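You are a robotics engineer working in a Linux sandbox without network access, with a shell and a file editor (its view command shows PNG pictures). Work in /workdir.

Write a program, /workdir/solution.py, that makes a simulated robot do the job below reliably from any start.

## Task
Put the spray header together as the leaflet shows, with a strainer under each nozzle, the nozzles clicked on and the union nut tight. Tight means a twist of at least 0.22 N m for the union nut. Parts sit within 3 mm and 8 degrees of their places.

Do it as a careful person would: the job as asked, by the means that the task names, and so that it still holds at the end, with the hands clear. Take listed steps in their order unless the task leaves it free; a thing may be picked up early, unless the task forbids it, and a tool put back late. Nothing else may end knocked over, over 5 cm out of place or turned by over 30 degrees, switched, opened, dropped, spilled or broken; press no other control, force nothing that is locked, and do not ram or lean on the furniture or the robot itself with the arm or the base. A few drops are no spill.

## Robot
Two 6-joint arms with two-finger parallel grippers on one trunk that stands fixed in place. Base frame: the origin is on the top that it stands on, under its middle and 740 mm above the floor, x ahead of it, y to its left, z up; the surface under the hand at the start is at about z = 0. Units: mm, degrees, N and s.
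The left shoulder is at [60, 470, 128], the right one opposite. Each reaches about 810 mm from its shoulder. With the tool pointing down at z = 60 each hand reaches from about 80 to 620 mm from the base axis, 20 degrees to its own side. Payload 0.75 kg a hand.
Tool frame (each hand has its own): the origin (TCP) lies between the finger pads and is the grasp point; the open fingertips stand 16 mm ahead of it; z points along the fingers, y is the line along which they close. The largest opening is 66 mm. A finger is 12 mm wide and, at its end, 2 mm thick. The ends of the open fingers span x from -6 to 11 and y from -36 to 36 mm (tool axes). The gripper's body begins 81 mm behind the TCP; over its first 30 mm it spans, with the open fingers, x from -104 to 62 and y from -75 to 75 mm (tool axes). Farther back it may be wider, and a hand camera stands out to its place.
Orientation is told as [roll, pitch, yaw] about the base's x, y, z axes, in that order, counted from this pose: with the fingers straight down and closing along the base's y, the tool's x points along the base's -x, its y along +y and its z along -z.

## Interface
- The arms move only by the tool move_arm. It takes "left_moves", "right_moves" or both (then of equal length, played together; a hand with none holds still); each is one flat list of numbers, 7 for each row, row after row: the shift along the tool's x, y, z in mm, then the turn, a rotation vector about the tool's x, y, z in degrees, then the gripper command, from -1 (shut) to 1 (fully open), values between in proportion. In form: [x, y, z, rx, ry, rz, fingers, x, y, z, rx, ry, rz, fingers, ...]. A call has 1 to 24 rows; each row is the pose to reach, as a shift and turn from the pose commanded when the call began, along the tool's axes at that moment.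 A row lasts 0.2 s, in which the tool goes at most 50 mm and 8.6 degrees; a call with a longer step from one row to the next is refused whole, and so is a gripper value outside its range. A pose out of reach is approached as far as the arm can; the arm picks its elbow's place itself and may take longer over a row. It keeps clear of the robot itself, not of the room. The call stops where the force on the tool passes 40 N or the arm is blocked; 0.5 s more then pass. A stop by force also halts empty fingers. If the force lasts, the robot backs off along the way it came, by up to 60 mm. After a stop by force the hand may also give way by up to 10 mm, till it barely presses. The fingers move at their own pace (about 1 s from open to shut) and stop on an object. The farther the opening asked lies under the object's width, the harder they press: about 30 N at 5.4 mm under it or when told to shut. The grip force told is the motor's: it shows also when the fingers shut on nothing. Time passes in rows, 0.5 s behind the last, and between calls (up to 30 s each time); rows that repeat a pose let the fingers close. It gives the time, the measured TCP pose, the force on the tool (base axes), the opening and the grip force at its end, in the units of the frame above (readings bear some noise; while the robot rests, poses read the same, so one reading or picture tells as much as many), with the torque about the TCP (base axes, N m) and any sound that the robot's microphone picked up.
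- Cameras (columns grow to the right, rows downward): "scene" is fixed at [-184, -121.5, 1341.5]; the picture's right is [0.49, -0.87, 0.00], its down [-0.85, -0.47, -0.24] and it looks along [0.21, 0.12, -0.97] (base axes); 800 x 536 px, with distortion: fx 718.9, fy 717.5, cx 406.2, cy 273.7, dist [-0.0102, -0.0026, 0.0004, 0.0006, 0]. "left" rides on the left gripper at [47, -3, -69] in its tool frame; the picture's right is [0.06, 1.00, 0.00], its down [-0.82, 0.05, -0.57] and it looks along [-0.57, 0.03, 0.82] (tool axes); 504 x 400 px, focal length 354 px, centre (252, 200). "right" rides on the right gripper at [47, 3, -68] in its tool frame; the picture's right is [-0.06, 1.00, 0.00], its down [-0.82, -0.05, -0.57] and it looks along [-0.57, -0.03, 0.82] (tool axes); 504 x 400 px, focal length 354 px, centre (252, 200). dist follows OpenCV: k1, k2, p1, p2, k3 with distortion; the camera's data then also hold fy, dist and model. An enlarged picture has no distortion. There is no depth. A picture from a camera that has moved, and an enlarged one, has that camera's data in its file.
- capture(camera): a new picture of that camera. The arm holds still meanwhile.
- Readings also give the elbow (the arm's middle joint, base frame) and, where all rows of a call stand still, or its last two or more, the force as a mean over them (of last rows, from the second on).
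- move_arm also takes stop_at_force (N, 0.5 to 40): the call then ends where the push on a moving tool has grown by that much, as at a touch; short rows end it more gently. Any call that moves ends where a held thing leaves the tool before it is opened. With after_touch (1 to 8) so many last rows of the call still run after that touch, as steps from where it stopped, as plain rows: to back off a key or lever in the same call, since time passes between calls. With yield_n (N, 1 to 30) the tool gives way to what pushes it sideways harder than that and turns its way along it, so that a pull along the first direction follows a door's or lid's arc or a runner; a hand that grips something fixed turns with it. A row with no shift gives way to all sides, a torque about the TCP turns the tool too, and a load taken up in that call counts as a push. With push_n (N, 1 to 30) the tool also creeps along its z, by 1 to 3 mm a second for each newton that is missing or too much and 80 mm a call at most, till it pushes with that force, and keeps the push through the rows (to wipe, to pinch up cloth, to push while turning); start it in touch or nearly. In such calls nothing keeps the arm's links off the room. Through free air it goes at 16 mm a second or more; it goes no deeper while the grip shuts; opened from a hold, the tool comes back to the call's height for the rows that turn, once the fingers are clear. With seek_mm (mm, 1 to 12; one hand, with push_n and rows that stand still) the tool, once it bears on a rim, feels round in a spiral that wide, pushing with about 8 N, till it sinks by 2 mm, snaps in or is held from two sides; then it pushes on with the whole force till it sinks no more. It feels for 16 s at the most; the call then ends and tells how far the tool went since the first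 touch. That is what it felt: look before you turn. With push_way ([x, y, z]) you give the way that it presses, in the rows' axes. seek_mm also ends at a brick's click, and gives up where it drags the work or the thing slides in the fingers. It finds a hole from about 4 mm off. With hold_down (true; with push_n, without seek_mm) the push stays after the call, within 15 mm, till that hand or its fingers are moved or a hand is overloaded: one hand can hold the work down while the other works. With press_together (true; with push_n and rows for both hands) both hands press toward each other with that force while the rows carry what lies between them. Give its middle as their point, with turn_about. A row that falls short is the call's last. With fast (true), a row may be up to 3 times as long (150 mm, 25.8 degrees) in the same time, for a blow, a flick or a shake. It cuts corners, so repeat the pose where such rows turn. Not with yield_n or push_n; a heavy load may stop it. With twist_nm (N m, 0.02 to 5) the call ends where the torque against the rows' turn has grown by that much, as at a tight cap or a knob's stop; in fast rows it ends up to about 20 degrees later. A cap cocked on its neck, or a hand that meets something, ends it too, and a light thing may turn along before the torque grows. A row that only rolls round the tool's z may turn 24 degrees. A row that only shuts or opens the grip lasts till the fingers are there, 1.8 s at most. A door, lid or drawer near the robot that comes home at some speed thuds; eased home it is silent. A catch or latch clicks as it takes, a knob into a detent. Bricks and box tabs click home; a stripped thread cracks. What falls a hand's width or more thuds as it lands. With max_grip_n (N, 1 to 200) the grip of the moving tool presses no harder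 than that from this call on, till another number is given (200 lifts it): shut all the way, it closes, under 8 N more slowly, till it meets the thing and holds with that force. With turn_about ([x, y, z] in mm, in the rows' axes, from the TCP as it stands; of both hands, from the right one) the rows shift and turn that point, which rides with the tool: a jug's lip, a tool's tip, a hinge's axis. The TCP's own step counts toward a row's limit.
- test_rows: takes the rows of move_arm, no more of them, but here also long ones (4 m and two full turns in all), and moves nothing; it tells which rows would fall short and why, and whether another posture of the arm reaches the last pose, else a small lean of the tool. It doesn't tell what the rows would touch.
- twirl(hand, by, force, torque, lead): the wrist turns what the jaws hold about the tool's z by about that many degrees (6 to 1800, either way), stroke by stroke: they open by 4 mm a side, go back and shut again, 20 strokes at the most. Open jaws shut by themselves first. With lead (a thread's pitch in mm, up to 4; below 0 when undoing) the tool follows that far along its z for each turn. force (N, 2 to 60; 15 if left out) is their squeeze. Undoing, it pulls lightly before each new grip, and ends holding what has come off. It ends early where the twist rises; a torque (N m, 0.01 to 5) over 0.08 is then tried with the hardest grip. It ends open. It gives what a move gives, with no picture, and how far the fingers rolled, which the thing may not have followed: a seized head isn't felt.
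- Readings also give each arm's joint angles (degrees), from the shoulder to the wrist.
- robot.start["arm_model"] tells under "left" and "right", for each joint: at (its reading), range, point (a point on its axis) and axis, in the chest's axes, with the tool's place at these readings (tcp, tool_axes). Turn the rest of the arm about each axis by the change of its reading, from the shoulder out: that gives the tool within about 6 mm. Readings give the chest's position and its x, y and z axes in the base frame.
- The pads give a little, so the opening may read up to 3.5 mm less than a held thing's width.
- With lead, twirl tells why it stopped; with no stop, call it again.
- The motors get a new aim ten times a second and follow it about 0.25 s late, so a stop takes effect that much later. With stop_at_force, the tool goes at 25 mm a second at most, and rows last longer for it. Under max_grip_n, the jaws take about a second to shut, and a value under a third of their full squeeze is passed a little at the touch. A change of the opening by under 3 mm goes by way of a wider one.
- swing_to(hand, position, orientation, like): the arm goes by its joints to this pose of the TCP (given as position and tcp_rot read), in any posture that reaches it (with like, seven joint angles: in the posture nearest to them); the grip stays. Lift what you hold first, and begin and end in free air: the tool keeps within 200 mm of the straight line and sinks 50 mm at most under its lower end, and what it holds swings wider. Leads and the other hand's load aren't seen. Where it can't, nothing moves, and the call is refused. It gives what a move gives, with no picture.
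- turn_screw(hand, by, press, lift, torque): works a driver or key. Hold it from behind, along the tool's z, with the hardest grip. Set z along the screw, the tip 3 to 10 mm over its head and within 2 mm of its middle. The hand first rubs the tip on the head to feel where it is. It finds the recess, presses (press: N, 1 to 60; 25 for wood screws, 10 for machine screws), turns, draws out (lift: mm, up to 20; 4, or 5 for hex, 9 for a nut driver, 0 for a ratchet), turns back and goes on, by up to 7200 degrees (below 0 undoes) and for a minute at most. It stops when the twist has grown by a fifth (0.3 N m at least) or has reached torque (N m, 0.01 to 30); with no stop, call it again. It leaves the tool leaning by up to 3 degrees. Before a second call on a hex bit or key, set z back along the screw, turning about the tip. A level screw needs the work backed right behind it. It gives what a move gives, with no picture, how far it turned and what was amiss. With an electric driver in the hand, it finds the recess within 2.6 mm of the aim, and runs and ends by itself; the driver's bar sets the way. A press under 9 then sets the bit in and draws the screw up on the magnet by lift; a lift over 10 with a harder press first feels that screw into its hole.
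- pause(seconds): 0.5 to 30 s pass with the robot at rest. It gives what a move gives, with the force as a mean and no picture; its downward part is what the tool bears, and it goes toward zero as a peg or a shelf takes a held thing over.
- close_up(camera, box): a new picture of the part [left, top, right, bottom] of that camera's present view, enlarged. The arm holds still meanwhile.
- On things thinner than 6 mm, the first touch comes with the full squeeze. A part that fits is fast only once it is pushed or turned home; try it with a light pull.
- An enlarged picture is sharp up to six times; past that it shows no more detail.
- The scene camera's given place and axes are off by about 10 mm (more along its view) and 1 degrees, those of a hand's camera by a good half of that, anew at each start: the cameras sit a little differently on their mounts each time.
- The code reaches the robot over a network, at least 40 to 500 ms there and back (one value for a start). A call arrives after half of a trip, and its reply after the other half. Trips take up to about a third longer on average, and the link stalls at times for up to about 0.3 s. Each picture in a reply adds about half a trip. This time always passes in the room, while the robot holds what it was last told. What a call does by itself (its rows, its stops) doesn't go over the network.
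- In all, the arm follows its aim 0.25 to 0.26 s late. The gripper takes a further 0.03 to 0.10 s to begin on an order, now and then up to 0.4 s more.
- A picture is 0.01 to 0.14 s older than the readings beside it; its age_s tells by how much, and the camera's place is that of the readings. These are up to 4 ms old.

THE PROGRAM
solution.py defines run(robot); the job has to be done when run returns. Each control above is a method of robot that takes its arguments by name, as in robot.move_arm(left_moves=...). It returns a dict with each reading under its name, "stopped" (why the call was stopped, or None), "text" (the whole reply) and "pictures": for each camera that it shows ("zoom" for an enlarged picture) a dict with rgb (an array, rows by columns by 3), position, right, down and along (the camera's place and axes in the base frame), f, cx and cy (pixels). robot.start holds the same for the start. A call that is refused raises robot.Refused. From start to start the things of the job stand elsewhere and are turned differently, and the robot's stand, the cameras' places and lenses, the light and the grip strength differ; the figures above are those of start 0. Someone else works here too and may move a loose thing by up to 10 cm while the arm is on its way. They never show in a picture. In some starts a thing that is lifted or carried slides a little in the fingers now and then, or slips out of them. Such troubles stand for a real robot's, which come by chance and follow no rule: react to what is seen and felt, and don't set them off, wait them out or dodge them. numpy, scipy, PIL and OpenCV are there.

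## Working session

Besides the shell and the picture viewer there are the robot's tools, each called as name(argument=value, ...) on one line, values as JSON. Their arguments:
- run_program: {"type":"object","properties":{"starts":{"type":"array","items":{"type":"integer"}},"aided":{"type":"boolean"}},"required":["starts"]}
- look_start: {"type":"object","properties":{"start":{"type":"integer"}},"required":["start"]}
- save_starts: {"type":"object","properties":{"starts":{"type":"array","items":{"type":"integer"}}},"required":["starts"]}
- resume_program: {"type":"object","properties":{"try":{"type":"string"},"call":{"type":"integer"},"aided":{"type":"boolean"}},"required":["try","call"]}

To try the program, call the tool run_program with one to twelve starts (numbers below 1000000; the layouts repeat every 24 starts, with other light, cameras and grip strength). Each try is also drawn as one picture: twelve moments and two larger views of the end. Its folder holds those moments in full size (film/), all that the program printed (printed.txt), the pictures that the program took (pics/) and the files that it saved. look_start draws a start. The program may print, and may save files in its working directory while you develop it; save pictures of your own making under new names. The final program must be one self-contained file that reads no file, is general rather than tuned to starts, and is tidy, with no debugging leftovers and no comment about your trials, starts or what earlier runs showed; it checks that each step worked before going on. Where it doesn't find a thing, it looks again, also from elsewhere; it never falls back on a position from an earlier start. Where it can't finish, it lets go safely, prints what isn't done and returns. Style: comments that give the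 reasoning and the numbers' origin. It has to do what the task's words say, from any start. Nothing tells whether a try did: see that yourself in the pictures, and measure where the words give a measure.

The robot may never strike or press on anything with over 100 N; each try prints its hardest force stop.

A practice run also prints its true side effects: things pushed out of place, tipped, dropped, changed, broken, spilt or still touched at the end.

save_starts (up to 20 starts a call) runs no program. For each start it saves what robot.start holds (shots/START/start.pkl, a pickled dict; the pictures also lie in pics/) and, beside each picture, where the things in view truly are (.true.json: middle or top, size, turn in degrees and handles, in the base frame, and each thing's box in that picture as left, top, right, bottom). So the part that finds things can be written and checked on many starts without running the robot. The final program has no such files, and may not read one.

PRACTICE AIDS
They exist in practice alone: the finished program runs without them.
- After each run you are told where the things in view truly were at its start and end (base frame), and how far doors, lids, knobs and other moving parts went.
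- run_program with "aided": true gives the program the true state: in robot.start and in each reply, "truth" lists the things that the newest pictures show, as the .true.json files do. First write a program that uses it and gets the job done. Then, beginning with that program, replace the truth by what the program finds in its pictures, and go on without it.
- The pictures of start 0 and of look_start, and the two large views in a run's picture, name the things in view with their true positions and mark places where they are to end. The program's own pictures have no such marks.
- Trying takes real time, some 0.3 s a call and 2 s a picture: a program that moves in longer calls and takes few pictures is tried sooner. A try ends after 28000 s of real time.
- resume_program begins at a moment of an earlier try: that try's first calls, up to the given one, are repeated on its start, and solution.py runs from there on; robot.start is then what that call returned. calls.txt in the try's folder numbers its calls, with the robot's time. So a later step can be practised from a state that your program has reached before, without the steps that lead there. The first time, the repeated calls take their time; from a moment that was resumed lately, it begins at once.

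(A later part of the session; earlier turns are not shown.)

```bash
cd /workdir && cat src/a_base.py src/b_view.py
```

```text
import cv2
import numpy as np
from scipy.optimize import least_squares, lsq_linear
from scipy.spatial.transform import Rotation

UP = np.array([0.0, 0.0, 1.0])
DOWN = np.diag([-1.0, 1.0, -1.0])       # the tool's axes at roll = pitch = yaw = 0
JOINTS = [0, 1, 3, 4, 5, 6]             # the third of the seven readings is no real joint
TIP = np.array([3.5, -0.5, 16.0])       # middle between the fingers' ends, in tool axes


class Trouble(Exception):
    """A step did not go as it should."""


def unit(v):
    return v / np.linalg.norm(v, axis=-1, keepdims=True)


def flat(v):
    """The level part of a vector."""
    return np.array([v[0], v[1], 0.0])


def at(p, z):
    return np.array([p[0], p[1], z], float)


def span(a, b):
    """Distance on the table."""
    return float(np.hypot(a[0] - b[0], a[1] - b[1]))


def heading(angle):
    return np.array([np.cos(np.radians(angle)), np.sin(np.radians(angle)), 0.0])


def turn(v):
    """Rotation matrix of a rotation vector in degrees."""
    return cv2.Rodrigues(np.radians(np.asarray(v, float)))[0]


def rotvec(R):
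    return Rotation.from_matrix(R).as_rotvec(degrees=True)


def axes(angles):
    """The tool's axes at [roll, pitch, yaw]; roll and pitch ride with the yaw."""
    return Rotation.from_euler("xyz", angles, degrees=True).as_matrix() @ DOWN


def picture_axes(picture):
    return Rotation.from_matrix(np.c_[picture["right"], picture["down"], picture["along"]]).as_matrix()


class Arm:
    """One arm. A pose is six numbers: the true place of TIP, then roll, pitch and yaw."""

    def __init__(self, robot, hand):
        start = robot.start
        model = start["arm_model"][hand]
        chest = np.array(start["chest position"])
        self.robot, self.hand = robot, hand
        self.side = 1 if hand == "left" else -1
        self.zero = np.array(model["at"])[JOINTS]
        self.limits = np.array(model["range"])[JOINTS]
        self.pivots = np.array(model["point"])[JOINTS] + chest
        self.spindles = unit(np.array(model["axis"])[JOINTS])
        self.skews = np.array([np.cross(np.eye(3), a) for a in self.spindles])
        self.tcp = np.array(model["tcp"]) + chest
        self.tool = Rotation.from_matrix(np.array(model["tool_axes"]).T).as_matrix()
        self.shoulder = self.pivots[1]
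        self.errors = np.zeros(24)      # see ERROR_SPREAD
        self.opening = 66.0
        self.grip = None                # how it holds a part, if it holds one
        self.q = self.zero
        self.take(start)
        self.pull = np.zeros(6)
        picture = start["pictures"][hand]
        p, R = self.chain(self.q)[:2]
        self.mount = R.T @ (picture["position"] - p), R.T @ picture_axes(picture)

    # Kinematics

    def chain(self, q):
        """TCP, tool axes and each joint's line for joint angles q (one set or many)."""
        a = np.radians(q - self.zero)[..., None, None]
        steps = np.eye(3) + np.sin(a) * self.skews + (1 - np.cos(a)) * (self.skews @ self.skews)
        R, t, lines = np.eye(3), np.zeros(3), []
        for i, pivot in enumerate(self.pivots):
            point = R @ pivot + t
            lines.append((point, R @ self.spindles[i]))
            R = R @ steps[..., i, :, :]
            t = point - R @ pivot
        return R @ self.tcp + t, R @ self.tool, lines

    def real(self, q, errors=None):
        """The angles that the links truly stand at when the motors read q."""
        e = self.errors if errors is None else errors
        return q + e[:6] + e[6:12] * np.sin(np.radians(q)) + e[12:18] * np.cos(np.radians(q))

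    def frame(self, q, true=True):
        """Place, axes and Jacobian (per degree): of the true TIP, or of the TCP as it is read."""
        p, R, lines = self.chain(self.real(q) if true else q)
        if true:
            p = p + R @ TIP
        points, spindles = np.array(lines).transpose(1, 0, 2)
        return p, R, np.vstack([np.radians(np.cross(spindles, p - points)).T, spindles.T])

    def solve(self, p, R, q, true=True):
        """Joint readings for a pose, by Newton's method from q; None out of reach."""
        for _ in range(30):
            p1, R1, J = self.frame(q, true)
            step = np.linalg.solve(J, np.r_[p - p1, rotvec(R @ R1.T)])
            q = q + step * min(1, 20 / max(abs(step).max(), 1e-9))
            if abs(step).max() < 0.01:
                return q
        return None

    def camera(self, q, errors=None):
        """True place and axes of the hand's camera."""
        e = self.errors if errors is None else errors
        p, R, _ = self.chain(self.real(q, e))
        return p + R @ (self.mount[0] + e[18:21]), R @ self.mount[1] @ turn(e[21:24])

    def bearing(self, p):
        return np.degrees(np.arctan2(p[1] - self.shoulder[1], p[0] - self.shoulder[0]))

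    def stretch(self, pose):
        """Distance from shoulder to wrist in a pose; upper arm and forearm add up to 606 mm."""
        return np.linalg.norm(pose[:3] - axes(pose[3:]) @ (TIP + [0, 0, 200]) - self.shoulder)

    def reaches(self, pose, limit=594):
        """Whether a pose lies within the arm's length and 3 degrees inside its joints' ranges."""
        if self.stretch(pose) > limit:
            return False
        base = -self.side * self.bearing(pose)
        q = self.solve(pose[:3], axes(pose[3:]), np.array([base, 0, 90, 0, 90, base + self.side * pose[5]]))
        return q is not None and (q > self.limits[:, 0] + 3).all() and (q < self.limits[:, 1] - 3).all()

    def pose(self):
        """The present pose. The yaw is counted through the wrist's roll, so it does not wrap."""
        p, R, _ = self.frame(self.q)
        angles = Rotation.from_matrix(R @ DOWN).as_euler("xyz", degrees=True)
        angles[2] += 360 * np.round((self.side * (self.q[5] - self.q[0]) - angles[2]) / 360)
        return np.r_[p, angles]

    def take(self, reply):
        """Keeps a reply's readings. The TCP is read more finely than the joints, so they come from it."""
        read = {key[len(self.hand) + 1:]: value for key, value in reply.items() if key.startswith(self.hand)}
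        rough = np.array(read["joint angles"])[JOINTS]
        fine = self.solve(np.array(read["position"]), axes(read["tcp_rot"]), rough, true=False)
        self.q = rough if fine is None else fine
        self.width, self.reply = read["gripper_width"], reply
        self.push, self.twist = read["wrist_force"][2], read["moment"][2]       # upward, and about the upright

    # Motion

    def play(self, q):
        """Degrees by which each joint trails its command while it moves (friction over stiffness).

        The shoulder's share grows with the weight it bears, that is with the reach.
        """
        reach = span(self.chain(q)[0], self.shoulder)
        return np.array([0.13, 0.15 + 0.0013 * reach, 0.1 + 0.0008 * reach, 0.1, 0.35, 0.24])

    def lead(self, track):
        """Commands that take the joints along a track: each is kept ahead by its play."""
        pull, last = self.pull, self.q
        commands = [last + pull]
        for q in track:
            # A joint that has hardly anywhere to go is not pulled through all its play: it would jump.
            room = 4 * abs(q - last)
            pull = pull + np.clip(np.sign(q - last) * self.play(q) - pull, -room, room)
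            last = q
            (p0, R0, _), (p1, R1, _) = self.chain(commands[-1]), self.chain(q + pull)
            if np.linalg.norm(p1 - p0) > 49 or np.linalg.norm(rotvec(R0.T @ R1)) > 8.4:     # a row's limits
                commands.append((commands[-1] + q + pull) / 2)
            commands.append(q + pull)
        return np.array(commands)

    def drive(self, track, opening=None, **options):
        """Follows a list of joint angles, with the jaws told to this opening."""
        if opening is not None:
            self.opening = opening
        commands = self.lead(track)
        for i in range(0, len(commands) - 1, 21):       # 21 rows stay under half a turn
            p, R, _ = self.chain(commands[i:i + 22])
            rows = np.c_[(p[1:] - p[0]) @ R[0], rotvec(R[0].T @ R[1:]), np.full(len(p) - 1, self.opening / 33 - 1)]
            before = self.q
            self.take(self.robot.move_arm(**{self.hand + "_moves": rows.ravel().tolist()}, **options))
            play, pull = self.play(self.q), commands[i + len(p) - 1] - self.q
            # A joint that has followed its pull stands near the edge of its play. Each stop scatters by half a
            # millimetre, so the sum is only drawn part of the way toward that.
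            followed = (self.q - before) * np.sign(pull) > 0.1
            self.pull = np.clip(pull + 0.4 * followed * (np.sign(pull) * play - pull), -1.3 * play, 1.3 * play)
            if self.reply["stopped"]:
                raise Trouble(f"the {self.hand} hand was stopped: {self.reply['stopped']}")
            if self.grip and self.width < self.grip.kind.width - 5:
                raise Trouble(f"the {self.grip.kind.name} is no longer in the {self.hand} hand")

    def track(self, poses, speed=36.0):
        """Joint angles along straight lines through the poses, `speed` mm a row, easing into the last."""
        here, q, track = self.pose(), self.q, []
        for k, pose in enumerate(poses):
            way = np.asarray(pose, float) - here
            if k < len(poses) - 1 and abs(way).max() < 1:
                continue
            count = max(1, int(np.ceil(max(np.linalg.norm(way[:3]) / speed, np.linalg.norm(way[3:]) / 7))))
            shares = list(np.arange(1, count + 1) / count)
            if k == len(poses) - 1 and np.linalg.norm(way[:3]) > 14 * count:
                shares[-1:] = [1 - 0.3 / count, 1, 1]
            for share in shares:
                step = here + share * way
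                q = self.solve(step[:3], axes(step[3:]), q)
                if q is None or (q < self.limits[:, 0]).any() or (q > self.limits[:, 1]).any():
                    raise Trouble(f"the {self.hand} hand cannot reach {np.round(step)}")
                track.append(q)
            here = here + way
        return track

    def move(self, *poses, speed=36.0, **options):
        self.drive(self.track(poses, speed), **options)

    def sink(self, pose):
        """One short step down to a pose, in which shoulder, elbow and wrist do not turn back.

        A joint that turns back has to cross its play, which costs a millimetre or two. So a joint that
        is ahead waits, and the others make up for it; the height and the tilt matter least.
        """
        p, R, J = self.frame(self.q)
        way = np.sign(np.linalg.solve(J, -np.r_[UP, 0, 0, 0])) * [0, 1, 1, 0, 1, 0]
        weights = np.array([1, 1, 0.3, 0.5, 0.5, 0.3])
        miss = np.r_[pose[:3] - p, rotvec(axes(pose[3:]) @ R.T)]
        step = lsq_linear(J * weights[:, None], miss * weights, (np.where(way > 0, 0, -99), np.where(way < 0, 0, 99))).x
        self.drive([self.q + step * share for share in (0.33, 0.66, 1)])

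    def descend(self, pose):
        """Comes down to a pose in ever shorter steps, each of which mends what the last one missed."""
        for _ in range(14):
            height = self.pose()[2] - pose[2]
            if height < 1.2:
                break
            left = height - max(3.0, 0.4 * height)
            stage = pose + np.r_[0, 0, left if left > 1.5 else 0, 0, 0, 0]
            (self.move if height > 28 else self.sink)(stage)

    def press(self, home, force, step, enough=-7):
        """Steps down toward a pose, till something pushes back this hard, a snap is heard or the hand is low enough.

        Says how high above that pose it then stands, and whether it snapped. The soft joints add some 2.5 N a mm.
        """
        free, snapped = self.push, False
        for _ in range(30):
            height = self.pose()[2] - home[2]
            if self.push - free > force or snapped or height < enough:
                break
            self.sink(home + np.r_[0, 0, height - step(height), 0, 0, 0])
            snapped = "snap" in self.reply["text"]
            note("  press", self.pose()[:3] - home[:3], self.push - free, snapped)
        return self.pose()[2] - home[2], snapped

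    def roll(self, angle, lead=0.0, **options):
        """Turns the wrist alone, going down by `lead` mm a turn; says whether the turn was stopped."""
        for part in np.diff(np.linspace(0, angle, int(abs(angle) // 151) + 2)):
            turns = np.linspace(0, part, int(abs(part) // 24) + 2)[1:]
            rows = [[0, 0, lead * a / 360, 0, 0, a, self.opening / 33 - 1] for a in turns]
            self.take(self.robot.move_arm(**{self.hand + "_moves": np.ravel(rows).tolist()}, **options))
            if self.reply["stopped"]:
                return True
        return False

    def jaws(self, opening, **options):
        self.drive([self.q], opening, **options)

    def look(self, box=None):
        """A picture from the hand's camera, or an enlarged part of it."""
        if box is None:
            picture = self.robot.capture(camera=self.hand)["pictures"][self.hand]
        else:
            picture = self.robot.close_up(camera=self.hand, box=box)["pictures"]["zoom"]
        view = View(self, picture)
        self.pull, self.q = self.pull + self.q - view.q, view.q      # the joints creep on after a move
        return view


# Seeing

def sample(image, uv):
    """The image's values at the pixels uv (any shape); zero outside."""
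    points = np.asarray(uv, np.float32).reshape(-1, 2)
    padded = np.zeros((len(points) // 512 * 512 + 512, 2), np.float32)
    padded[:len(points)] = points
    values = cv2.remap(image, padded.reshape(-1, 512, 2), None, cv2.INTER_LINEAR)
    return values.reshape(len(padded), -1)[:len(points)].reshape(np.shape(uv)[:-1] + image.shape[2:])


def edge_field(rgb):
    """Per pixel: edge strength times the cosine and sine of twice the edge's angle, and the strength.

    Doubling the angle makes it all one whether a rim shows light on dark or dark on light.
    """
    g = cv2.GaussianBlur(np.log(rgb.astype(np.float32) + 20), (0, 0), 0.7)
    gx, gy = cv2.Scharr(g, cv2.CV_32F, 1, 0) / 32, cv2.Scharr(g, cv2.CV_32F, 0, 1) / 32
    return np.dstack([(gx * gx - gy * gy).mean(2), (2 * gx * gy).mean(2), (gx * gx + gy * gy).mean(2)])


SIZE = np.array([504, 400])     # of the hands' pictures
GRAIN = 0.012 ** 2      # edge strength that the cameras' grain alone reaches


def grid(half, step, first=(1, 0, 0), second=(0, 1, 0)):
    """Shifts on a square grid in the plane of two directions."""
    a = np.arange(-round(half / step), round(half / step) + 1) * step
    return (a[:, None, None] * np.array(first, float) + a[None, :, None] * np.array(second, float)).reshape(-1, 3)


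def finger_outline(width, side, length=1.0):
    """A finger's silhouette from the hand's camera, in tool axes: outer edge, end, inner edge."""
    corners = np.array([[5 + 2.3 * length, 1.5 + 8.7 * length, -15 * length], [5, 1.5, 0], [5, 0, 0], [-5, 0, 0],
                        [-5 - 5.2 * length, 1.45 * length, -15 * length]])
    return TIP + (corners + [0, width / 2, 0]) * [1, side, 1]


class View:
    """A picture from a hand's camera, placed by the arm's calibration."""

    def __init__(self, arm, picture):
        self.arm, self.width, self.grip = arm, arm.width, arm.grip
        self.rgb, self.f = picture["rgb"], picture["f"]
        self.mid = np.array([picture["cx"], picture["cy"]]) - 0.5
        R = picture_axes(picture) @ arm.mount[1].T
        self.q = arm.solve(picture["position"] - R @ arm.mount[0], R, arm.q, true=False)
        self.edges, self.tints = edge_field(self.rgb), None
        self.update()

    def update(self):
        """Takes over the arm's latest calibration, and masks out the fingers and what they hold."""
        self.eye, self.R = self.arm.camera(self.q)
        self.tip, self.tool, _ = self.arm.frame(self.q)
        self.free = np.ones(self.rgb.shape[:2], np.float32)
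        for side in (-1, 1):
            corners = self.pixels(self.from_tool(finger_outline(self.width - 1.5, side, 3.5) + [0.7, 0, 0.7]))
            below = [[corners[-1, 0], 9999], [side * 9999, 9999], [side * 9999, corners[0, 1]]]
            cv2.fillPoly(self.free, [np.round(np.vstack([corners, below])).astype(np.int32)], 0)
        if self.grip:
            points, _ = self.grip.kind.shape.outline(self.tip + self.tool @ self.grip.foot, self.tool @ self.grip.axis(), self.eye)
            cv2.fillConvexPoly(self.free, cv2.convexHull(self.pixels(points).astype(np.int32)), 0)
            self.free = cv2.erode(self.free, np.ones((7, 7)))

    def from_tool(self, points):
        return self.tip + (points - TIP) @ self.tool.T

    def pixels(self, points):
        v = (points - self.eye) @ self.R
        return self.mid + self.f * v[..., :2] / np.maximum(v[..., 2:], 1e-3)

    def ground(self, uv, z):
        """Where the rays of the pixels uv meet the height z."""
        uv = np.asarray(uv, float)
        rays = np.concatenate([(uv - self.mid) / self.f, np.ones(uv.shape[:-1] + (1,))], -1) @ self.R.T
        return self.eye + rays * (z - self.eye[2]) / np.minimum(rays[..., 2:], -1e-3)

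    def shows(self, points):
        return sample(self.free, self.pixels(points)) > 0.99

    def match(self, outline, shifts, sharp=False):
        """How well the picture's edges run along an outline (points, tangents) at each shift: -1 to 1.

        With sharp, strong edges count more, which makes the peak narrow.
        """
        points, tangents = outline
        tx, ty = unit(self.pixels(points + 0.1 * tangents) - self.pixels(points)).T.astype(np.float32)
        e = sample(self.edges, self.pixels(points + shifts[:, None]))
        along = (e[..., 0] * (ty * ty - tx * tx) - e[..., 1] * 2 * tx * ty) / (e[..., 2] + GRAIN)
        return (along * e[..., 2] ** 0.25 if sharp else along).mean(1)

    def visible(self, outline):
        keep = self.shows(outline[0])
        return outline[0][keep], outline[1][keep]

    def locate(self, shape, foot, half, axis=UP, plane=((1, 0, 0), (0, 1, 0))):
        """Best place of a shape within `half` mm of foot: its foot, the match and the share in view."""
        coarse = max(0.3, 1.1 * np.linalg.norm(foot - self.eye) / self.f)      # about a pixel
        for size, step in ((half, coarse), (coarse * 1.5, coarse / 3), (coarse / 2, coarse / 10)):
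            whole = shape.outline(foot, axis, self.eye)
            seen = self.visible(whole)
            if len(seen[0]) < 12:
                return foot, 0.0, 0.0
            shifts = grid(size, step, *plane)
            shift = shifts[self.match(seen, shifts, sharp=size != half).argmax()]
            foot = foot + shift
        return foot, float(self.match(seen, shift[None])[0]), len(seen[0]) / len(whole[0])

    def refine(self, shape, place, x, spread):
        """Draws a shape's outline onto the nearest edges, to a fraction of a pixel.

        place(x) gives its foot and axis; x starts close by, and is expected within `spread` of zero.
        """
        for reach in (0.8, 0.5, 0.3):
            foot, axis = place(x)
            points, tangents = shape.outline(foot, axis, self.eye)
            uv = self.pixels(points)
            normals = unit(self.pixels(points + 0.1 * tangents) - uv)[:, ::-1] * [1, -1]
            steps = np.linspace(-1, 1, 61) * max(1.2, reach * self.f / np.linalg.norm(foot - self.eye))
            one, other = (sample(self.rgb.astype(np.float32), uv[:, None] + (steps[:, None] + gap) * normals[:, None])
                          for gap in (-0.8, 0.8))
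            contrast = np.linalg.norm(one - other, axis=2)
            best = contrast.argmax(1)
            weights = 0.5 * np.tanh(contrast.max(1) / 25) * (best % 60 > 0)

            def costs(x):
                new_foot, new_axis = place(x)
                moved = new_foot + (points - foot) @ turn(np.degrees(np.cross(new_axis, axis)))
                m = 2 * (((self.pixels(moved) - uv) * normals).sum(1) - steps[best])
                return np.r_[weights * np.sign(m) * np.sqrt(np.log1p(m * m)), x / spread]

            x = least_squares(costs, x, max_nfev=10).x
        return x


class Shape:
    """A turned part: outer and inner radius over the height, as lists of (radius, height)."""

    def __init__(self, outer, inner=((0, 0),), rims=None):
        self.outer, self.inner = np.array(outer, float), np.array(inner, float)
        self.radius, self.height = self.outer.max(0)
        self.rims = np.array(rims if rims else [rim for rim in (*outer, *inner) if rim[0]], float)

    def above(self, z):
        """What sticks out of a hole this deep."""
        outer = [(np.interp(z, *self.outer.T[::-1]), z), *self.outer[self.outer[:, 1] > z]]
        return Shape(outer, self.inner, list(self.rims[self.rims[:, 1] > z]))

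    def solid(self, points):
        r, z = np.hypot(points[..., 0], points[..., 1]), points[..., 2]
        outer, inner = (np.interp(z, *profile.T[::-1]) for profile in (self.outer, self.inner))
        return (z > self.outer[0, 1] + 0.2) & (z < self.height - 0.2) & (r < outer - 0.2) & (r > inner + 0.2 * np.sign(inner))

    def outline(self, foot, axis, eye):
        """Points and tangents of the rims and sides that are seen from the eye, about 1.3 mm apart."""
        rise = (eye - foot) @ axis
        toward = unit(eye - foot - rise * axis + 1e-6)
        frame = np.array([toward, np.cross(axis, toward), axis])
        eye = frame @ (eye - foot)
        points, tangents = [], []
        for r, z in self.rims:
            a = np.linspace(0, 2 * np.pi, int(8 + 4 * r), endpoint=False)
            points.append(np.c_[r * np.cos(a), r * np.sin(a), np.full(len(a), z)])
            tangents.append(np.c_[-np.sin(a), np.cos(a), 0 * a])
        for (r0, z0), (r1, z1) in zip(self.outer, self.outer[1:]):
            cosine = (r0 + (r1 - r0) * (eye[2] - z0) / max(z1 - z0, 1e-6)) / eye[0]
            if z1 - z0 > 2.5 and z0 >= 0 and abs(cosine) < 0.9:
                count = int((z1 - z0) * min(0.7, 1.5 * eye[0] / np.linalg.norm(eye)))       # fewer when seen end on
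                share = (np.arange(count)[:, None] + 0.5) / max(count, 1)
                for sine in np.sqrt(1 - cosine ** 2) * np.array([-1, 1]):
                    low, high = (np.array([r * cosine, r * sine, z]) for r, z in ((r0, z0), (r1, z1)))
                    points.append(low + share * (high - low))
                    tangents.append(unit(high - low) + 0 * share)
        points, tangents = np.vstack(points), np.vstack(tangents)
        steps = np.array([0.7, 1.4, 2.2, 3.2, 4.5, 6, 8, 11, 14, 18, 23, 29, 36])[:, None, None]
        seen = ~self.solid(points + steps * unit(eye - points)).any(0)
        return foot + points[seen] @ frame, tangents[seen] @ frame


def candidates(view, z, radii, mask=None, probe=0):
    """Places at height z where a view shows circles of these radii, and how clearly.

    With a mask, the share of it on a circle of radius `probe` counts too.
    """
    scale, reach = 1.5, 1.1 * (view.eye[2] - z)
    corners = view.ground(SIZE * [[0, 0], [0, 1], [1, 0], [1, 1]], z)[:, :2]
    low, high = (np.clip(c, view.eye[:2] - reach, view.eye[:2] + reach) for c in (corners.min(0), corners.max(0)))
    xy = np.stack(np.meshgrid(*(np.arange(a, b + 1, 1 / scale) for a, b in zip(low, high))), -1)
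    uv = view.pixels(np.dstack([xy, np.full(xy.shape[:2], float(z))])).astype(np.float32)
    e = edge_field(cv2.remap(view.rgb, uv, None, cv2.INTER_CUBIC, borderMode=cv2.BORDER_REPLICATE))
    size = int(scale * (max(radii) + 2))
    x, y = np.meshgrid(*[np.arange(-size, size + 1) / scale] * 2)

    def circles(radii):
        weights = sum(np.exp(-(np.hypot(x, y) - r) ** 2) for r in radii)
        return weights / weights.sum()

    score = sum(cv2.filter2D(e[..., i] / (e[..., 2] + GRAIN / 2), -1, circles(radii) * wave(2 * np.arctan2(y, x)))
                for i, wave in enumerate((np.cos, np.sin)))
    if mask is not None:
        score *= cv2.filter2D(cv2.remap(mask, uv, None, cv2.INTER_LINEAR), -1, circles([probe]))
    peaks = (score == cv2.dilate(score, np.ones((17, 17)))) & (score > 0.2)
    order = np.argsort(-score[peaks])[:30]
    return xy[peaks][order], score[peaks][order]


# The header's sizes, measured in enlarged pictures. Mouths are counted from their top face.
PORT = Shape([(10, -12), (10, 0)], [(6.5, -1), (7.5, 0)], rims=[(6.5, -1), (7.5, 0), (9.7, 0)])
INLET = Shape([(16, -12), (16, 0)], [(8.5, -1), (9.5, 0)], rims=[(8.5, -1), (9.5, 0), (15.7, 0)])
EMPTY_PORT = 36, (6.8, 9.7)     # height and radii of the circles that it shows from above
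MOUTHS = np.array([[a, b, 36] for a in (-118, -62, 62, 118) for b in (-42, 42)] + [[0, 0, 40]], float)


def mouths(header):
    """The eight ports and the inlet of a header that lies at (x, y, yaw)."""
    return MOUTHS @ turn([0, 0, header[2]]).T + at(header, 0)


def spot_header(view, guess=None, tops=(EMPTY_PORT,)):
    """The header's (x, y, yaw) in a view, and which port shows at which pixel; None if it is not there.

    The arm may still be off by degrees, so the pattern of ports may come out 8 % too large or small.
    """
    found, scores = (np.concatenate(part) for part in zip(*(candidates(view, z, radii) for z, radii in tops)))
    found, scores = found[scores > 0.33], scores[scores > 0.33]
    found, ports = found @ [1, 1j], MOUTHS[:8, :2] @ [1, 1j]
    a, b = np.triu_indices(len(found), 1)
    i, j = np.nonzero(~np.eye(8, dtype=bool))
    twists = (found[a] - found[b])[:, None] / (ports[i] - ports[j])
    middles = found[a][:, None] - twists * ports[i]
    fits = abs(abs(twists) - 1) < 0.08
    if guess is not None:
        fits &= (abs(middles - complex(*guess[:2])) < 55) & (abs(np.angle(twists / np.exp(1j * np.radians(guess[2])))) < 0.25)
    if not fits.any():
        return None
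    twists, middles = twists[fits], middles[fits]
    gaps = abs((middles[:, None] + twists[:, None] * ports)[..., None] - found)
    best = (np.maximum(1 - (gaps.min(2) / 8) ** 2, 0) * scores[gaps.argmin(2)]).sum(1).argmax()
    hits = {k: found[gaps[best, k].argmin()] for k in range(8) if gaps[best, k].min() < 7}
    if len(hits) < (6 if guess is None else 5):
        return None
    header = np.array([middles[best].real, middles[best].imag, np.degrees(np.angle(twists[best]))])
    return header, {k: view.pixels(np.array([p.real, p.imag, 36])) for k, p in hits.items()}


def spot_fingers(views):
    """The pixels of both fingers' ends. In the median of many views only the fingers stay sharp."""
    view = views[0]
    grey = cv2.GaussianBlur(np.log(np.median([v.rgb for v in views], 0).mean(2).astype(np.float32) + 20), (0, 0), 0.7)
    ends = []
    for side in (-1, 1):
        corners = view.pixels(view.from_tool(finger_outline(view.width, side, 0.8)))
        share = np.linspace(0.1, 0.9, 12)[:, None]
        points = np.vstack([corners[k] + share * (corners[k + 1] - corners[k]) for k in (0, 2, 3)])
        outward = np.repeat(unit(np.diff(corners, axis=0))[[0, 2, 3], ::-1] * [-side, side], 12, 0)
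        shift = np.zeros(2)
        for half, step, gap in ((60, 1.5, 2.5), (2, 0.1, 0.8)):
            shifts = shift + grid(half, step)[:, :2]
            uv = points + shifts[:, None]
            contrast = np.tanh(sample(grey, uv + gap * outward) - sample(grey, uv - gap * outward))
            shift = shifts[contrast.mean(1).argmax()]
        ends.append(corners[2:4].mean(0) + shift)
    return np.array(ends)


# How far each unknown of an arm may be off: the joints' zeros, a share that changes with the
# angle (sine, cosine), and the camera's place and turn on its mount. Degrees and mm.
ERROR_SPREAD = np.repeat([3.0, 0.5, 0.5, 5.0, 0.7], [6, 6, 6, 3, 3])


def fit_arms(arms, header, sightings, fingers):
    """Fits both arms' errors and the header's place to sightings (view, {mouth: pixel}) and finger ends."""
    tables = []
    for arm in arms:
        rows = [(view, k, uv) for view, seen in sightings if view.arm is arm for k, uv in seen.items()]
        tables.append((np.array([v.q for v, _, _ in rows]), [k for _, k, _ in rows],
                       np.array([(uv - v.mid) / v.f for v, _, uv in rows])))

    def misses(x):
        """Distances in mm between the rays and the things they should meet."""
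        out = []
        for arm, errors, (q, which, rays) in zip(arms, x[3:].reshape(2, -1) * ERROR_SPREAD, tables):
            if which:
                eye, R = arm.camera(q, errors)
                v = np.einsum("ni,nij->nj", mouths(x[:3])[which] - eye, R)
                out.append(v[:, :2] - rays * v[:, 2:])
            if arm in fingers:
                view, ends = fingers[arm]
                v = TIP + np.outer([-1, 1], [0, view.width / 2, 0]) - arm.mount[0] - errors[18:21]
                v = v @ arm.mount[1] @ turn(errors[21:24])
                out.append(5 * (v[:, :2] - (ends - view.mid) / view.f * v[:, 2:]))     # weighs as many views
        return np.concatenate(out).ravel()

    def costs(x, scale):
        m = misses(x) / scale
        return np.r_[np.sign(m) * np.sqrt(np.log1p(m * m)) * scale / 0.3, x[3:]]

    x = np.r_[header, *(arm.errors / ERROR_SPREAD for arm in arms)]
    for scale in (20, 3, 0.6):       # outliers count less and less
        x = least_squares(costs, x, args=(scale,), max_nfev=8).x
    for arm, errors in zip(arms, x[3:].reshape(2, -1) * ERROR_SPREAD):
        arm.errors = errors
    for view, _ in sightings:
        view.update()
    return x[:3], misses(x)
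```

```bash
cd /workdir && cat src/c_cal.py src/d_find.py src/e_world.py
```

```text
# Getting about

ALOFT = 125     # at this height of the fingers, what they hold clears the fitted hose tail (91 mm)


def aim(arm, point, distance, angles):
    """The pose from which the camera sees a point at this distance, just above the fingers in the picture."""
    middle = arm.bearing(point)
    angles = np.r_[angles[:2], np.clip(angles[2], middle - 155, middle + 155)]      # the wrist rolls 175 either way
    ahead = np.array([47, 0, -69]) + distance * np.array([-0.33, 0, 0.94]) - TIP      # 19 degrees off the tool's z
    pose = np.r_[point - axes(angles) @ ahead, angles]
    while arm.stretch(pose) > 575:
        pose[:3] += 5 * unit(flat(arm.shoulder - pose[:3]))
    return pose


def climb(arm, pose):
    """Two poses on the way from a pose to the travelling height: straight up, then drawn in where the reach ends."""
    pose = np.array(pose, float)
    while pose[2] < ALOFT and arm.stretch(pose) < 597:
        pose[2] += 2
    top = np.r_[pose[:2], max(pose[2], ALOFT), pose[3:]]
    while arm.stretch(top) > 599:
        top[:3] += 2 * unit(flat(arm.shoulder - top[:3]))
    return pose, top


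def in_the_open(arm, pose):
    """The nearest pose where the hand can turn freely: clear of the trunk, the leaflet and its own shoulder."""
    x = max(np.clip(pose[0], 160, 300), arm.shoulder[0] + np.sqrt(max(230 ** 2 - (pose[1] - arm.shoulder[1]) ** 2, 0)))
    middle = arm.bearing((x, pose[1]))
    return climb(arm, [x, *pose[1:3], 0, 0, np.clip(pose[5], middle - 165, middle + 165)])[1]


def travel(arm, goal, **options):
    """Takes the hand up, across the open middle of the table and down to a pose."""
    here = arm.pose()
    way = []
    if span(here, goal) > 30 or abs(here - goal)[3:].max() > 20:
        way = [*climb(arm, here), in_the_open(arm, here), in_the_open(arm, goal), *climb(arm, goal)[::-1]]
    arm.move(*way, goal, **options)
    if np.linalg.norm((arm.pose() - goal)[:3]) > 20:
        raise Trouble(f"the {arm.hand} hand did not get to {np.round(goal[:3])}")


def withdraw(arm):
    """Parks the arm high up on its own side."""
    rest = np.array([290, 400 * arm.side, 220, 0, 0, 0], float)
    if np.linalg.norm((arm.pose() - rest)[:3]) > 20:
        travel(arm, rest)


def overlook(arms, x, y, pitch, yaw, distance=330):
    """A view of a place on the table from high above, taken by the arm on that side."""
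    arm, other = arms if y > 0 else arms[::-1]
    withdraw(other)
    travel(arm, aim(arm, np.array([x, y, 0]), distance, [0, pitch, yaw]))
    return arm.look()


def find_header(arms, tops=(EMPTY_PORT,)):
    """The header's rough place, and the view that shows it."""
    for x, y, yaw in ((210, 40, 0), (210, -80, 0), (230, 130, -30), (230, -130, 30), (290, 40, 0), (150, -40, 60)):
        view = overlook(arms, x, y, 8, yaw, 355)
        spotted = spot_header(view, tops=tops)
        if spotted:
            return spotted[0], view
    raise Trouble("the header was not found")


# Calibration

def measure_mouths(view, header, half):
    """The pixels of the mouths that show well, within `half` mm of where they are expected."""
    near = {k: mouth for k, mouth in enumerate(mouths(header))
            if view.shows(mouth) and span(mouth, view.eye) < 1.1 * (view.eye[2] - mouth[2])}
    shapes, shift, seen = [PORT] * 8 + [INLET], np.zeros(3), {}
    if near and half > 5:       # far off: first one shift for them all
        outlines = [view.visible(shapes[k].outline(mouth, UP, view.eye)) for k, mouth in near.items()]
        shifts = grid(half, 1.0)
        shift, half = shifts[view.match([np.vstack(part)[::2] for part in zip(*outlines)], shifts).argmax()], 5
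    for k, mouth in near.items():
        place, match, share = view.locate(shapes[k], mouth + shift, half)
        if match > 0.45 and share > 0.9:
            seen[k] = view.pixels(place)
    return seen


# Views of the header for the left arm: distance, roll, pitch, yaw, shift along y. The right arm's are
# their mirror images. Each wrist joint swings widely, so that its error can be told from the others.
ROUND = [(310, 0, 8, 0, 0), (300, -12, 12, 30, 0), (240, 10, -5, 70, 0), (160, 0, 0, 100, 30), (170, -8, 8, 20, 60),
         (240, 14, -5, -10, 0), (160, 0, 0, -30, -30), (290, 0, 14, -70, 20), (160, 8, 0, -100, 80),
         (240, -12, -8, -140, 30), (170, 0, 0, -170, 60)]


def gauge(arms, header):
    """One round of each arm over the header; its place, or None where the views do not agree."""
    sightings, fingers = [], {}
    for arm, other in (arms, arms[::-1]):
        withdraw(other)
        views = []
        for distance, roll, pitch, yaw, shift in ROUND:
            point = np.array([header[0], header[1] + shift * arm.side, 36])
            arm.move(aim(arm, point, distance, [roll * arm.side, pitch, yaw * arm.side]))
            view = arm.look()
            views.append(view)
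            spotted = spot_header(view, header)
            sightings.append((view, spotted[1] if spotted else measure_mouths(view, header, 24)))
            if sightings[-1][1]:
                header, _ = fit_arms(arms, header, sightings, fingers)
            elif len(views) > 2 and not any(seen for _, seen in sightings[-3:]):
                return None
        fingers[arm] = views[0], spot_fingers(views)
    for half in (10, 3, 1.5):
        header, _ = fit_arms(arms, header, sightings, fingers)
        sightings = [(view, measure_mouths(view, header, half)) for view, _ in sightings]
    header, misses = fit_arms(arms, header, sightings, fingers)
    note("gauge", header, np.percentile(abs(misses), [50, 90, 99]), [len(s) for v, s in sightings])
    blank = sum(not seen for _, seen in sightings)
    return header if blank <= 3 and np.percentile(abs(misses), 90) < 1 else None


def calibrate(arms):
    """Finds how far the arms and their cameras truly stand from their readings, with the header as gauge.

    If the views disagree, the header has been moved meanwhile, and it all starts anew.
    """
    for _ in range(4):
        for arm in arms:
            arm.errors = np.zeros(24)
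        header = gauge(arms, find_header(arms)[0])
        if header is not None:
            return header
    raise Trouble("the cameras could not be calibrated on the header")


# The parts

class Kind:
    """A sort of part. Its profile was measured in enlarged pictures.

    probe: a ring (radius, height) on its top that shows its colour. rims: radii of the circles seen there.
    grip: the fingertips' height over its foot. sunk: how much of it a hole may hide.
    meets, seat: its foot's height over the table where it first meets its place, and where it is home.
    """

    def __init__(self, name, colour, shape, probe, rims, grip, meets, seat, sunk=0):
        self.name, self.colour, self.shape, self.probe, self.rims = name, colour, shape, probe, rims
        self.grip, self.meets, self.seat = grip, meets, seat
        self.upper = shape.above(sunk) if sunk else shape
        self.width = 2 * np.interp(grip + 1, *shape.outer.T[::-1])


NOZZLE = Shape([(14, 0), (14, 26), (13, 28.5), (6, 31), (5, 33)], [(2.5, 33)])
RESTRICTOR = Kind("flow restrictor", "green", Shape([(8, 0), (8, 28)], [(3, 28)]), (5.5, 28), (8, 3), 19, 40, 24, 16)
WASHER = Kind("washer", "dark", Shape([(15, 0), (15, 8)], [(9, 0), (9, 8)]), (12, 8), (15, 9), 2, 52, 40)
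TAIL = Kind("hose tail", "brass", Shape([(15, 0), (15, 3), (11.4, 3), (11.4, 37), (9.7, 43)], [(7, 43)]),
            (8.4, 43), (9.7, 7), 22, 52, 48)
NUT = Kind("union nut", "grey", Shape([(21.5, 0), (21.5, 20), (20.4, 22)], [(12.1, 14), (12.1, 22)]), (16, 22), (20.5, 12), 6, 91, 43)
STRAINER = Kind("strainer", "white", Shape([(5, 0), (6, 1), (6, 6), (6, 18), (6, 23), (5, 24)]), (3, 24), (5.7,), 15, 36, 24, 12)
BLUE = Kind("blue nozzle", "blue", NOZZLE, (9, 28), (13.5,), 12, 48, 24)
RED = Kind("red nozzle", "red", NOZZLE, (9, 28), (13.5,), 12, 48, 24)

# The leaflet: the order of its steps, and what goes on each mouth (blue inside, red outside, then the inlet).
KINDS = [RESTRICTOR, WASHER, TAIL, NUT, STRAINER, BLUE, RED]
STACKS = [[STRAINER, BLUE if abs(a) < 90 else RED] for a, _, _ in MOUTHS[:8]] + [KINDS[:4]]


class Part:
    """A loose part: where its foot is and which way its axis points."""

    def __init__(self, kind, foot, axis=UP):
        self.kind, self.foot, self.axis = kind, foot, axis


def tint(view, colour):
    """Mask of the pixels of a colour. The limits lie about halfway between the parts' colours and grey."""
    if not view.tints:
        g = np.log(view.rgb.astype(np.float32) + 10)
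        red, blue, light = g[..., 0] - g[..., 1], g[..., 2] - g[..., 1], g.mean(2)
        light = light - np.percentile(light[view.free > 0][::20], 60)
        plain = (abs(red) < 0.2) & (abs(blue) < 0.25)
        view.tints = {"red": (red > 0.5) & (blue > -0.4), "blue": (blue > 0.3) & (red < -0.2),
                      "green": (red < -0.3) & (blue < -0.2), "brass": (red > 0.08) & (red < 0.45) & (blue < -0.28),
                      "plain": plain, "white": plain & (light > -0.15), "grey": plain & (light < -0.1),
                      "dark": plain & (light < -0.45)}
    return view.tints[colour] * view.free


def share_of(view, colour, points):
    """The share of the visible points that show a colour."""
    points = points[view.shows(points)]
    return float(sample(tint(view, colour), view.pixels(points)).mean()) if len(points) else 0.0


def ring(r, z=0.0, count=24):
    return np.array([r * heading(a) + z * UP for a in np.arange(count) * 360 / count])


def examine(view, kind, foot, half):
    """The best place for an upright part near foot, and how sure it is that one stands there (0 to 1)."""
    foot, match, share = view.locate(kind.upper, foot, half)
    return foot, (share > 0.45) * match * min(1.0, share_of(view, kind.colour, foot + ring(*kind.probe)) / 0.75)


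def standing(view, kind):
    """All parts of a kind that stand in a view: (foot, sureness). Strainers in their tray stand 4 mm up."""
    z = 4.0 * (kind is STRAINER)
    places, _ = candidates(view, z + kind.probe[1], kind.rims, tint(view, kind.colour), kind.probe[0])
    found = []
    for p in places:
        raised = z and share_of(view, "plain", at(p, 0) + ring(14, 13)) < 0.5
        found.append(examine(view, kind, view.ground(view.pixels(at(p, z + kind.probe[1])), z * raised + kind.probe[1]) - kind.probe[1] * UP, 3))
    return [(foot, sure) for foot, sure in found if sure > 0.55]


def bare(view, spot, radius):
    """Whether a view shows nothing but the plain table round a spot."""
    points = grid(radius, 1.5)
    points = spot + points[np.linalg.norm(points, axis=1) < radius]
    seen = points[view.shows(points)]
    return (len(seen) > 0.6 * len(points) and share_of(view, "plain", seen) > 0.97
            and (sample(view.edges, view.pixels(seen))[:, 2] > 0.04 ** 2).mean() < 0.015)


class Grip:
    """How a part sits between the fingers.

    slant: the tool's pitch while the part is upright. foot: the part's foot from TIP, in tool axes.
    """

    def __init__(self, kind, slant):
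        self.kind, self.slant = kind, slant
        if abs(slant) < 30:
            self.foot = -kind.grip * self.axis()
        else:       # from the side: round its middle, with the fingertips just past its axis
            self.foot = -0.55 * kind.shape.height * self.axis() - 3 * UP

    def axis(self):
        return turn([0, -self.slant, 0]) @ -UP

    def pose(self, foot, axis, yaw):
        """The hand's pose that gives the part this foot and axis."""
        pitch = (self.slant + np.degrees(np.arctan2(axis @ heading(yaw), axis[2])) + 180) % 360 - 180
        return np.r_[foot - axes([0, pitch, yaw]) @ self.foot, 0, pitch, yaw]

    def measure(self, arm, view):
        """Finds the part in an enlarged picture, since it may have slid or swung between the pads."""
        def place(x):
            swing = turn([0, -x[3], 0])
            return view.tip + view.tool @ (swing @ self.foot + x[:3]), view.tool @ swing @ self.axis()

        shape, slides, tries = self.kind.shape, np.arange(-8, 8.1, 0.3), []
        for depth in (-3, 0, 3, 6, 9):
            for swing in range(-20, 21, 4):
                outline = shape.outline(*place(np.array([0, 0, depth, swing])), view.eye)
                match = view.match(outline, slides[:, None] * view.tool[:, 0]) - 0.005 * (abs(slides) + abs(depth) + abs(swing))
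                tries.append((match.max(), np.array([slides[match.argmax()], 0, depth, swing])))
        starts = [x for _, x in sorted(tries, key=lambda one: -one[0])[:4]] + [np.zeros(4)]
        uv = np.vstack([view.pixels(shape.outline(*place(x), view.eye)[0]) for x in starts])
        middle, half = (uv.min(0) + uv.max(0)) / 2, (np.ptp(uv, axis=0) / SIZE).max() * 0.6 * SIZE
        view = arm.look(np.clip([middle - half, middle + half], 0, SIZE).astype(int).ravel().tolist())
        fits = [view.refine(shape, place, x, np.array([3, 0.5, 3, 4])) for x in starts]
        matches = [view.match(shape.outline(*place(x), view.eye), np.zeros((1, 3)))[0] - 0.003 * abs(x).sum() for x in fits]
        x = fits[np.argmax(matches)]
        note("  held", self.foot, self.slant, max(matches), np.array(matches), x)
        if max(matches) > 0.3:
            self.foot, self.slant = (place(x)[0] - view.tip) @ view.tool, self.slant + x[3]


# The table

# Points on the camera and on the gripper's body, from TIP in tool axes.
BODY = np.array([(x, y, -78) for x in (30, 50) for y in (-20, 0, 20)]
                + [(x, y, -h) for h in (97, 127) for x in np.linspace(-107, 59, 9) for y in np.linspace(-75, 75, 8)])

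# Views that cover the left half of the table (x, y, pitch, yaw); mirrored for the right.
SURVEY = [(280, 330, 10, 0), (80, 290, 10, 0), (140, 130, 10, -90), (280, 110, 10, 0)]


def hand_points(opening):
    """BODY, and points on the fingers, which widen toward the hand."""
    return np.vstack([BODY, [(x, side * y, -h) for h in (0, 6, 13, 22, 32, 45, 60, 78) for side in (-1, 1)
                             for x in (-5 - 0.35 * h, 0, 5 + 0.3 * h)
                             for y in (opening / 2, min(opening / 2 + 1.5 + 0.58 * h, 75))]])


class Bench:
    """What is known of the table: the header and what is on it, the loose parts, and the room among them."""

    def __init__(self, arms, header):
        self.arms, self.header, self.parts = arms, header, []
        self.level = [0] * 9        # how many parts of its stack each mouth has
        self.fast = set()           # the mouths whose nozzle has clicked or whose nut is tight
        self.taken = []             # spots that turned out not to be bare
        self.back = 360.0           # the leaflet's foot is at least this far ahead

    def missing(self, kind):
        return [k for k, stack in enumerate(STACKS) if kind in stack[self.level[k]:]]

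    def posts(self, but=None):
        """Everything on the table as upright cylinders (x, y, radius, top), but for what stands at one place."""
        bars = [(a, b, 0) for a in np.linspace(-130, 130, 21) for b in (-42, 42)]
        things = [(p, 18, 24) for p in bars @ turn([0, 0, self.header[2]]).T + at(self.header, 0)]
        things.append((self.header, 33, 28))
        for k, mouth in enumerate(mouths(self.header)):
            things.append((mouth, 16 if k == 8 else 10, mouth[2]))
            things += [(mouth, kind.width / 2, kind.seat + kind.shape.height) for kind in STACKS[k][:self.level[k]]]
        for part in self.parts:
            shape = part.kind.shape
            if part.foot is not but:
                things += [(p, shape.radius, p[2] + shape.radius * span(part.axis, UP))
                           for p in np.linspace(part.foot, part.foot + shape.height * part.axis, 3)]
        things += [((0, 0), 50, 70), ((0, 0), 18, 2000)]        # the trunk
        things += [(arm.shoulder, *size) for arm in self.arms for size in ((105, 25), (55, 170))]
        return np.array([(p[0], p[1], r, top) for p, r, top in things if but is None or span(p, but) > 3])

    def room(self, pose, hand, posts):
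        """The least distance in mm between the hand's points in this pose and anything else."""
        p = pose[:3] + hand @ axes(pose[3:]).T
        aside = np.hypot(p[:, None, 0] - posts[:, 0], p[:, None, 1] - posts[:, 1]) - posts[:, 2]
        leaflet = 0.9 * (self.back + 0.42 * p[:, 2] - p[:, 0])       # it leans back by 24 degrees
        return min(np.maximum(aside, p[:, None, 2] - posts[:, 3]).min(), leaflet.min(), p[:len(BODY), 2].min())

    def on_header(self, p):
        a, b, _ = abs(flat(p - at(self.header, 0)) @ turn([0, 0, self.header[2]]))
        return (a < 140 and abs(b - 42) < 15) or (a < 25 and b < 42)

    # Looking at the header

    def sight(self, view, k, half, level=None):
        """Where a view shows the top of mouth k's stack, and how surely it is what it should be."""
        mouth, level = mouths(self.header)[k], self.level[k] if level is None else level
        if level == 0:
            foot, match, share = view.locate(INLET if k == 8 else PORT, mouth, half)
            return foot, match * (share > 0.55)
        kind = STACKS[k][level - 1]
        heights = {NUT: (43, 37), BLUE: (30, 24), RED: (30, 24)}.get(kind, (kind.seat,))       # loose, and fast
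        return max((examine(view, kind, at(mouth, z), half) for z in heights), key=lambda hit: hit[1])

    def align(self, view):
        """Fits the header's place to the ports that a view shows; says how well they showed."""
        hits = [self.sight(view, k, 6) for k in range(8)]
        good = [k for k, (_, sure) in enumerate(hits) if sure > 0.45]
        if len(good) < 4:
            return 0.0
        seen, drawn = np.array([hits[k][0][:2] for k in good]) @ [1, 1j], MOUTHS[good, :2] @ [1, 1j]
        angle = np.angle(np.vdot(drawn - drawn.mean(), seen - seen.mean()))
        middle = (seen - drawn * np.exp(1j * angle)).mean()
        self.header = np.array([middle.real, middle.imag, np.degrees(angle)])
        return sum(sure for _, sure in hits)

    def inspect(self):
        """Finds the header anew, and sees what is on each mouth."""
        tops = {(STACKS[k][n - 1].seat + STACKS[k][n - 1].probe[1], STACKS[k][n - 1].rims) if n else EMPTY_PORT
                for k, n in enumerate(self.level[:8])}
        old = self.header[2]
        found, view = find_header(self.arms, tops)
        fits = []
        for yaw in (found[2], found[2] + 180):      # its two ends differ only by what is on them
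            self.header = np.r_[found[:2], yaw]
            fits.append((self.align(view) + 0.2 * np.cos(np.radians(yaw - old)), self.header))
        self.header = max(fits, key=lambda fit: fit[0])[1]
        ends = mouths(self.header)[:8].reshape(2, 4, 3).mean(1)
        views = [overlook(self.arms, *p[:2], 0, -90 * np.sign(p[1]), 270) for p in ends]
        for k, stack in enumerate(STACKS):
            now = self.level[k]
            sure = {n: max(self.sight(view, k, 3, n)[1] for view in views) for n in range(len(stack) + 1) if abs(n - now) < 2}
            note("inspect", k, now, {n: round(float(s), 2) for n, s in sure.items()})
            if sure.get(now + 1, 0) > 0.6:
                self.level[k] += 1
            elif sure[now] < 0.3 and sure.get(now - 1, 0) > 0.6:
                self.level[k] -= 1
                self.fast.discard(k)

    # Looking for the loose parts

    def vote(self, views, kind):
        """The places where the views show parts of a kind, surest first. Every view that covers a place has a say."""
        places, shape = [], kind.shape
        for foot, sure in sorted((hit for view in views for hit in standing(view, kind)), key=lambda hit: -hit[1]):
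            if foot[0] < 425 and not self.on_header(foot) and all(span(foot, p) > 2 * shape.radius - 3 for p, _ in places):
                votes = sorted(examine(view, kind, foot, 3)[1] for view in views
                               if view.shows(foot + ring(shape.radius, shape.height)).all() and span(foot, view.eye) < view.eye[2])
                places.append((foot, np.mean(votes[-3:] + [sure])))
        return sorted(places, key=lambda place: -place[1])

    def survey(self):
        self.list_parts([overlook(self.arms, x, y * side, pitch, yaw * side) for side in (-1, 1) for x, y, pitch, yaw in SURVEY])

    def list_parts(self, views):
        self.parts = []
        for kind in (NUT, BLUE, RED, TAIL, RESTRICTOR, WASHER, STRAINER):
            count = len(self.missing(kind))
            if count:
                free = [(foot, sure) for foot, sure in self.vote(views, kind)
                        if sure > 0.55 and all(span(foot, part.foot) > part.kind.shape.radius for part in self.parts)]
                note(kind.name, [(int(f[0]), int(f[1]), int(f[2]), round(float(s), 2)) for f, s in free])
                self.parts += [Part(kind, foot) for foot, _ in free[:count]]
        self.back = max([self.back] + [part.foot[0] + part.kind.shape.radius + 15 for part in self.parts])
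```

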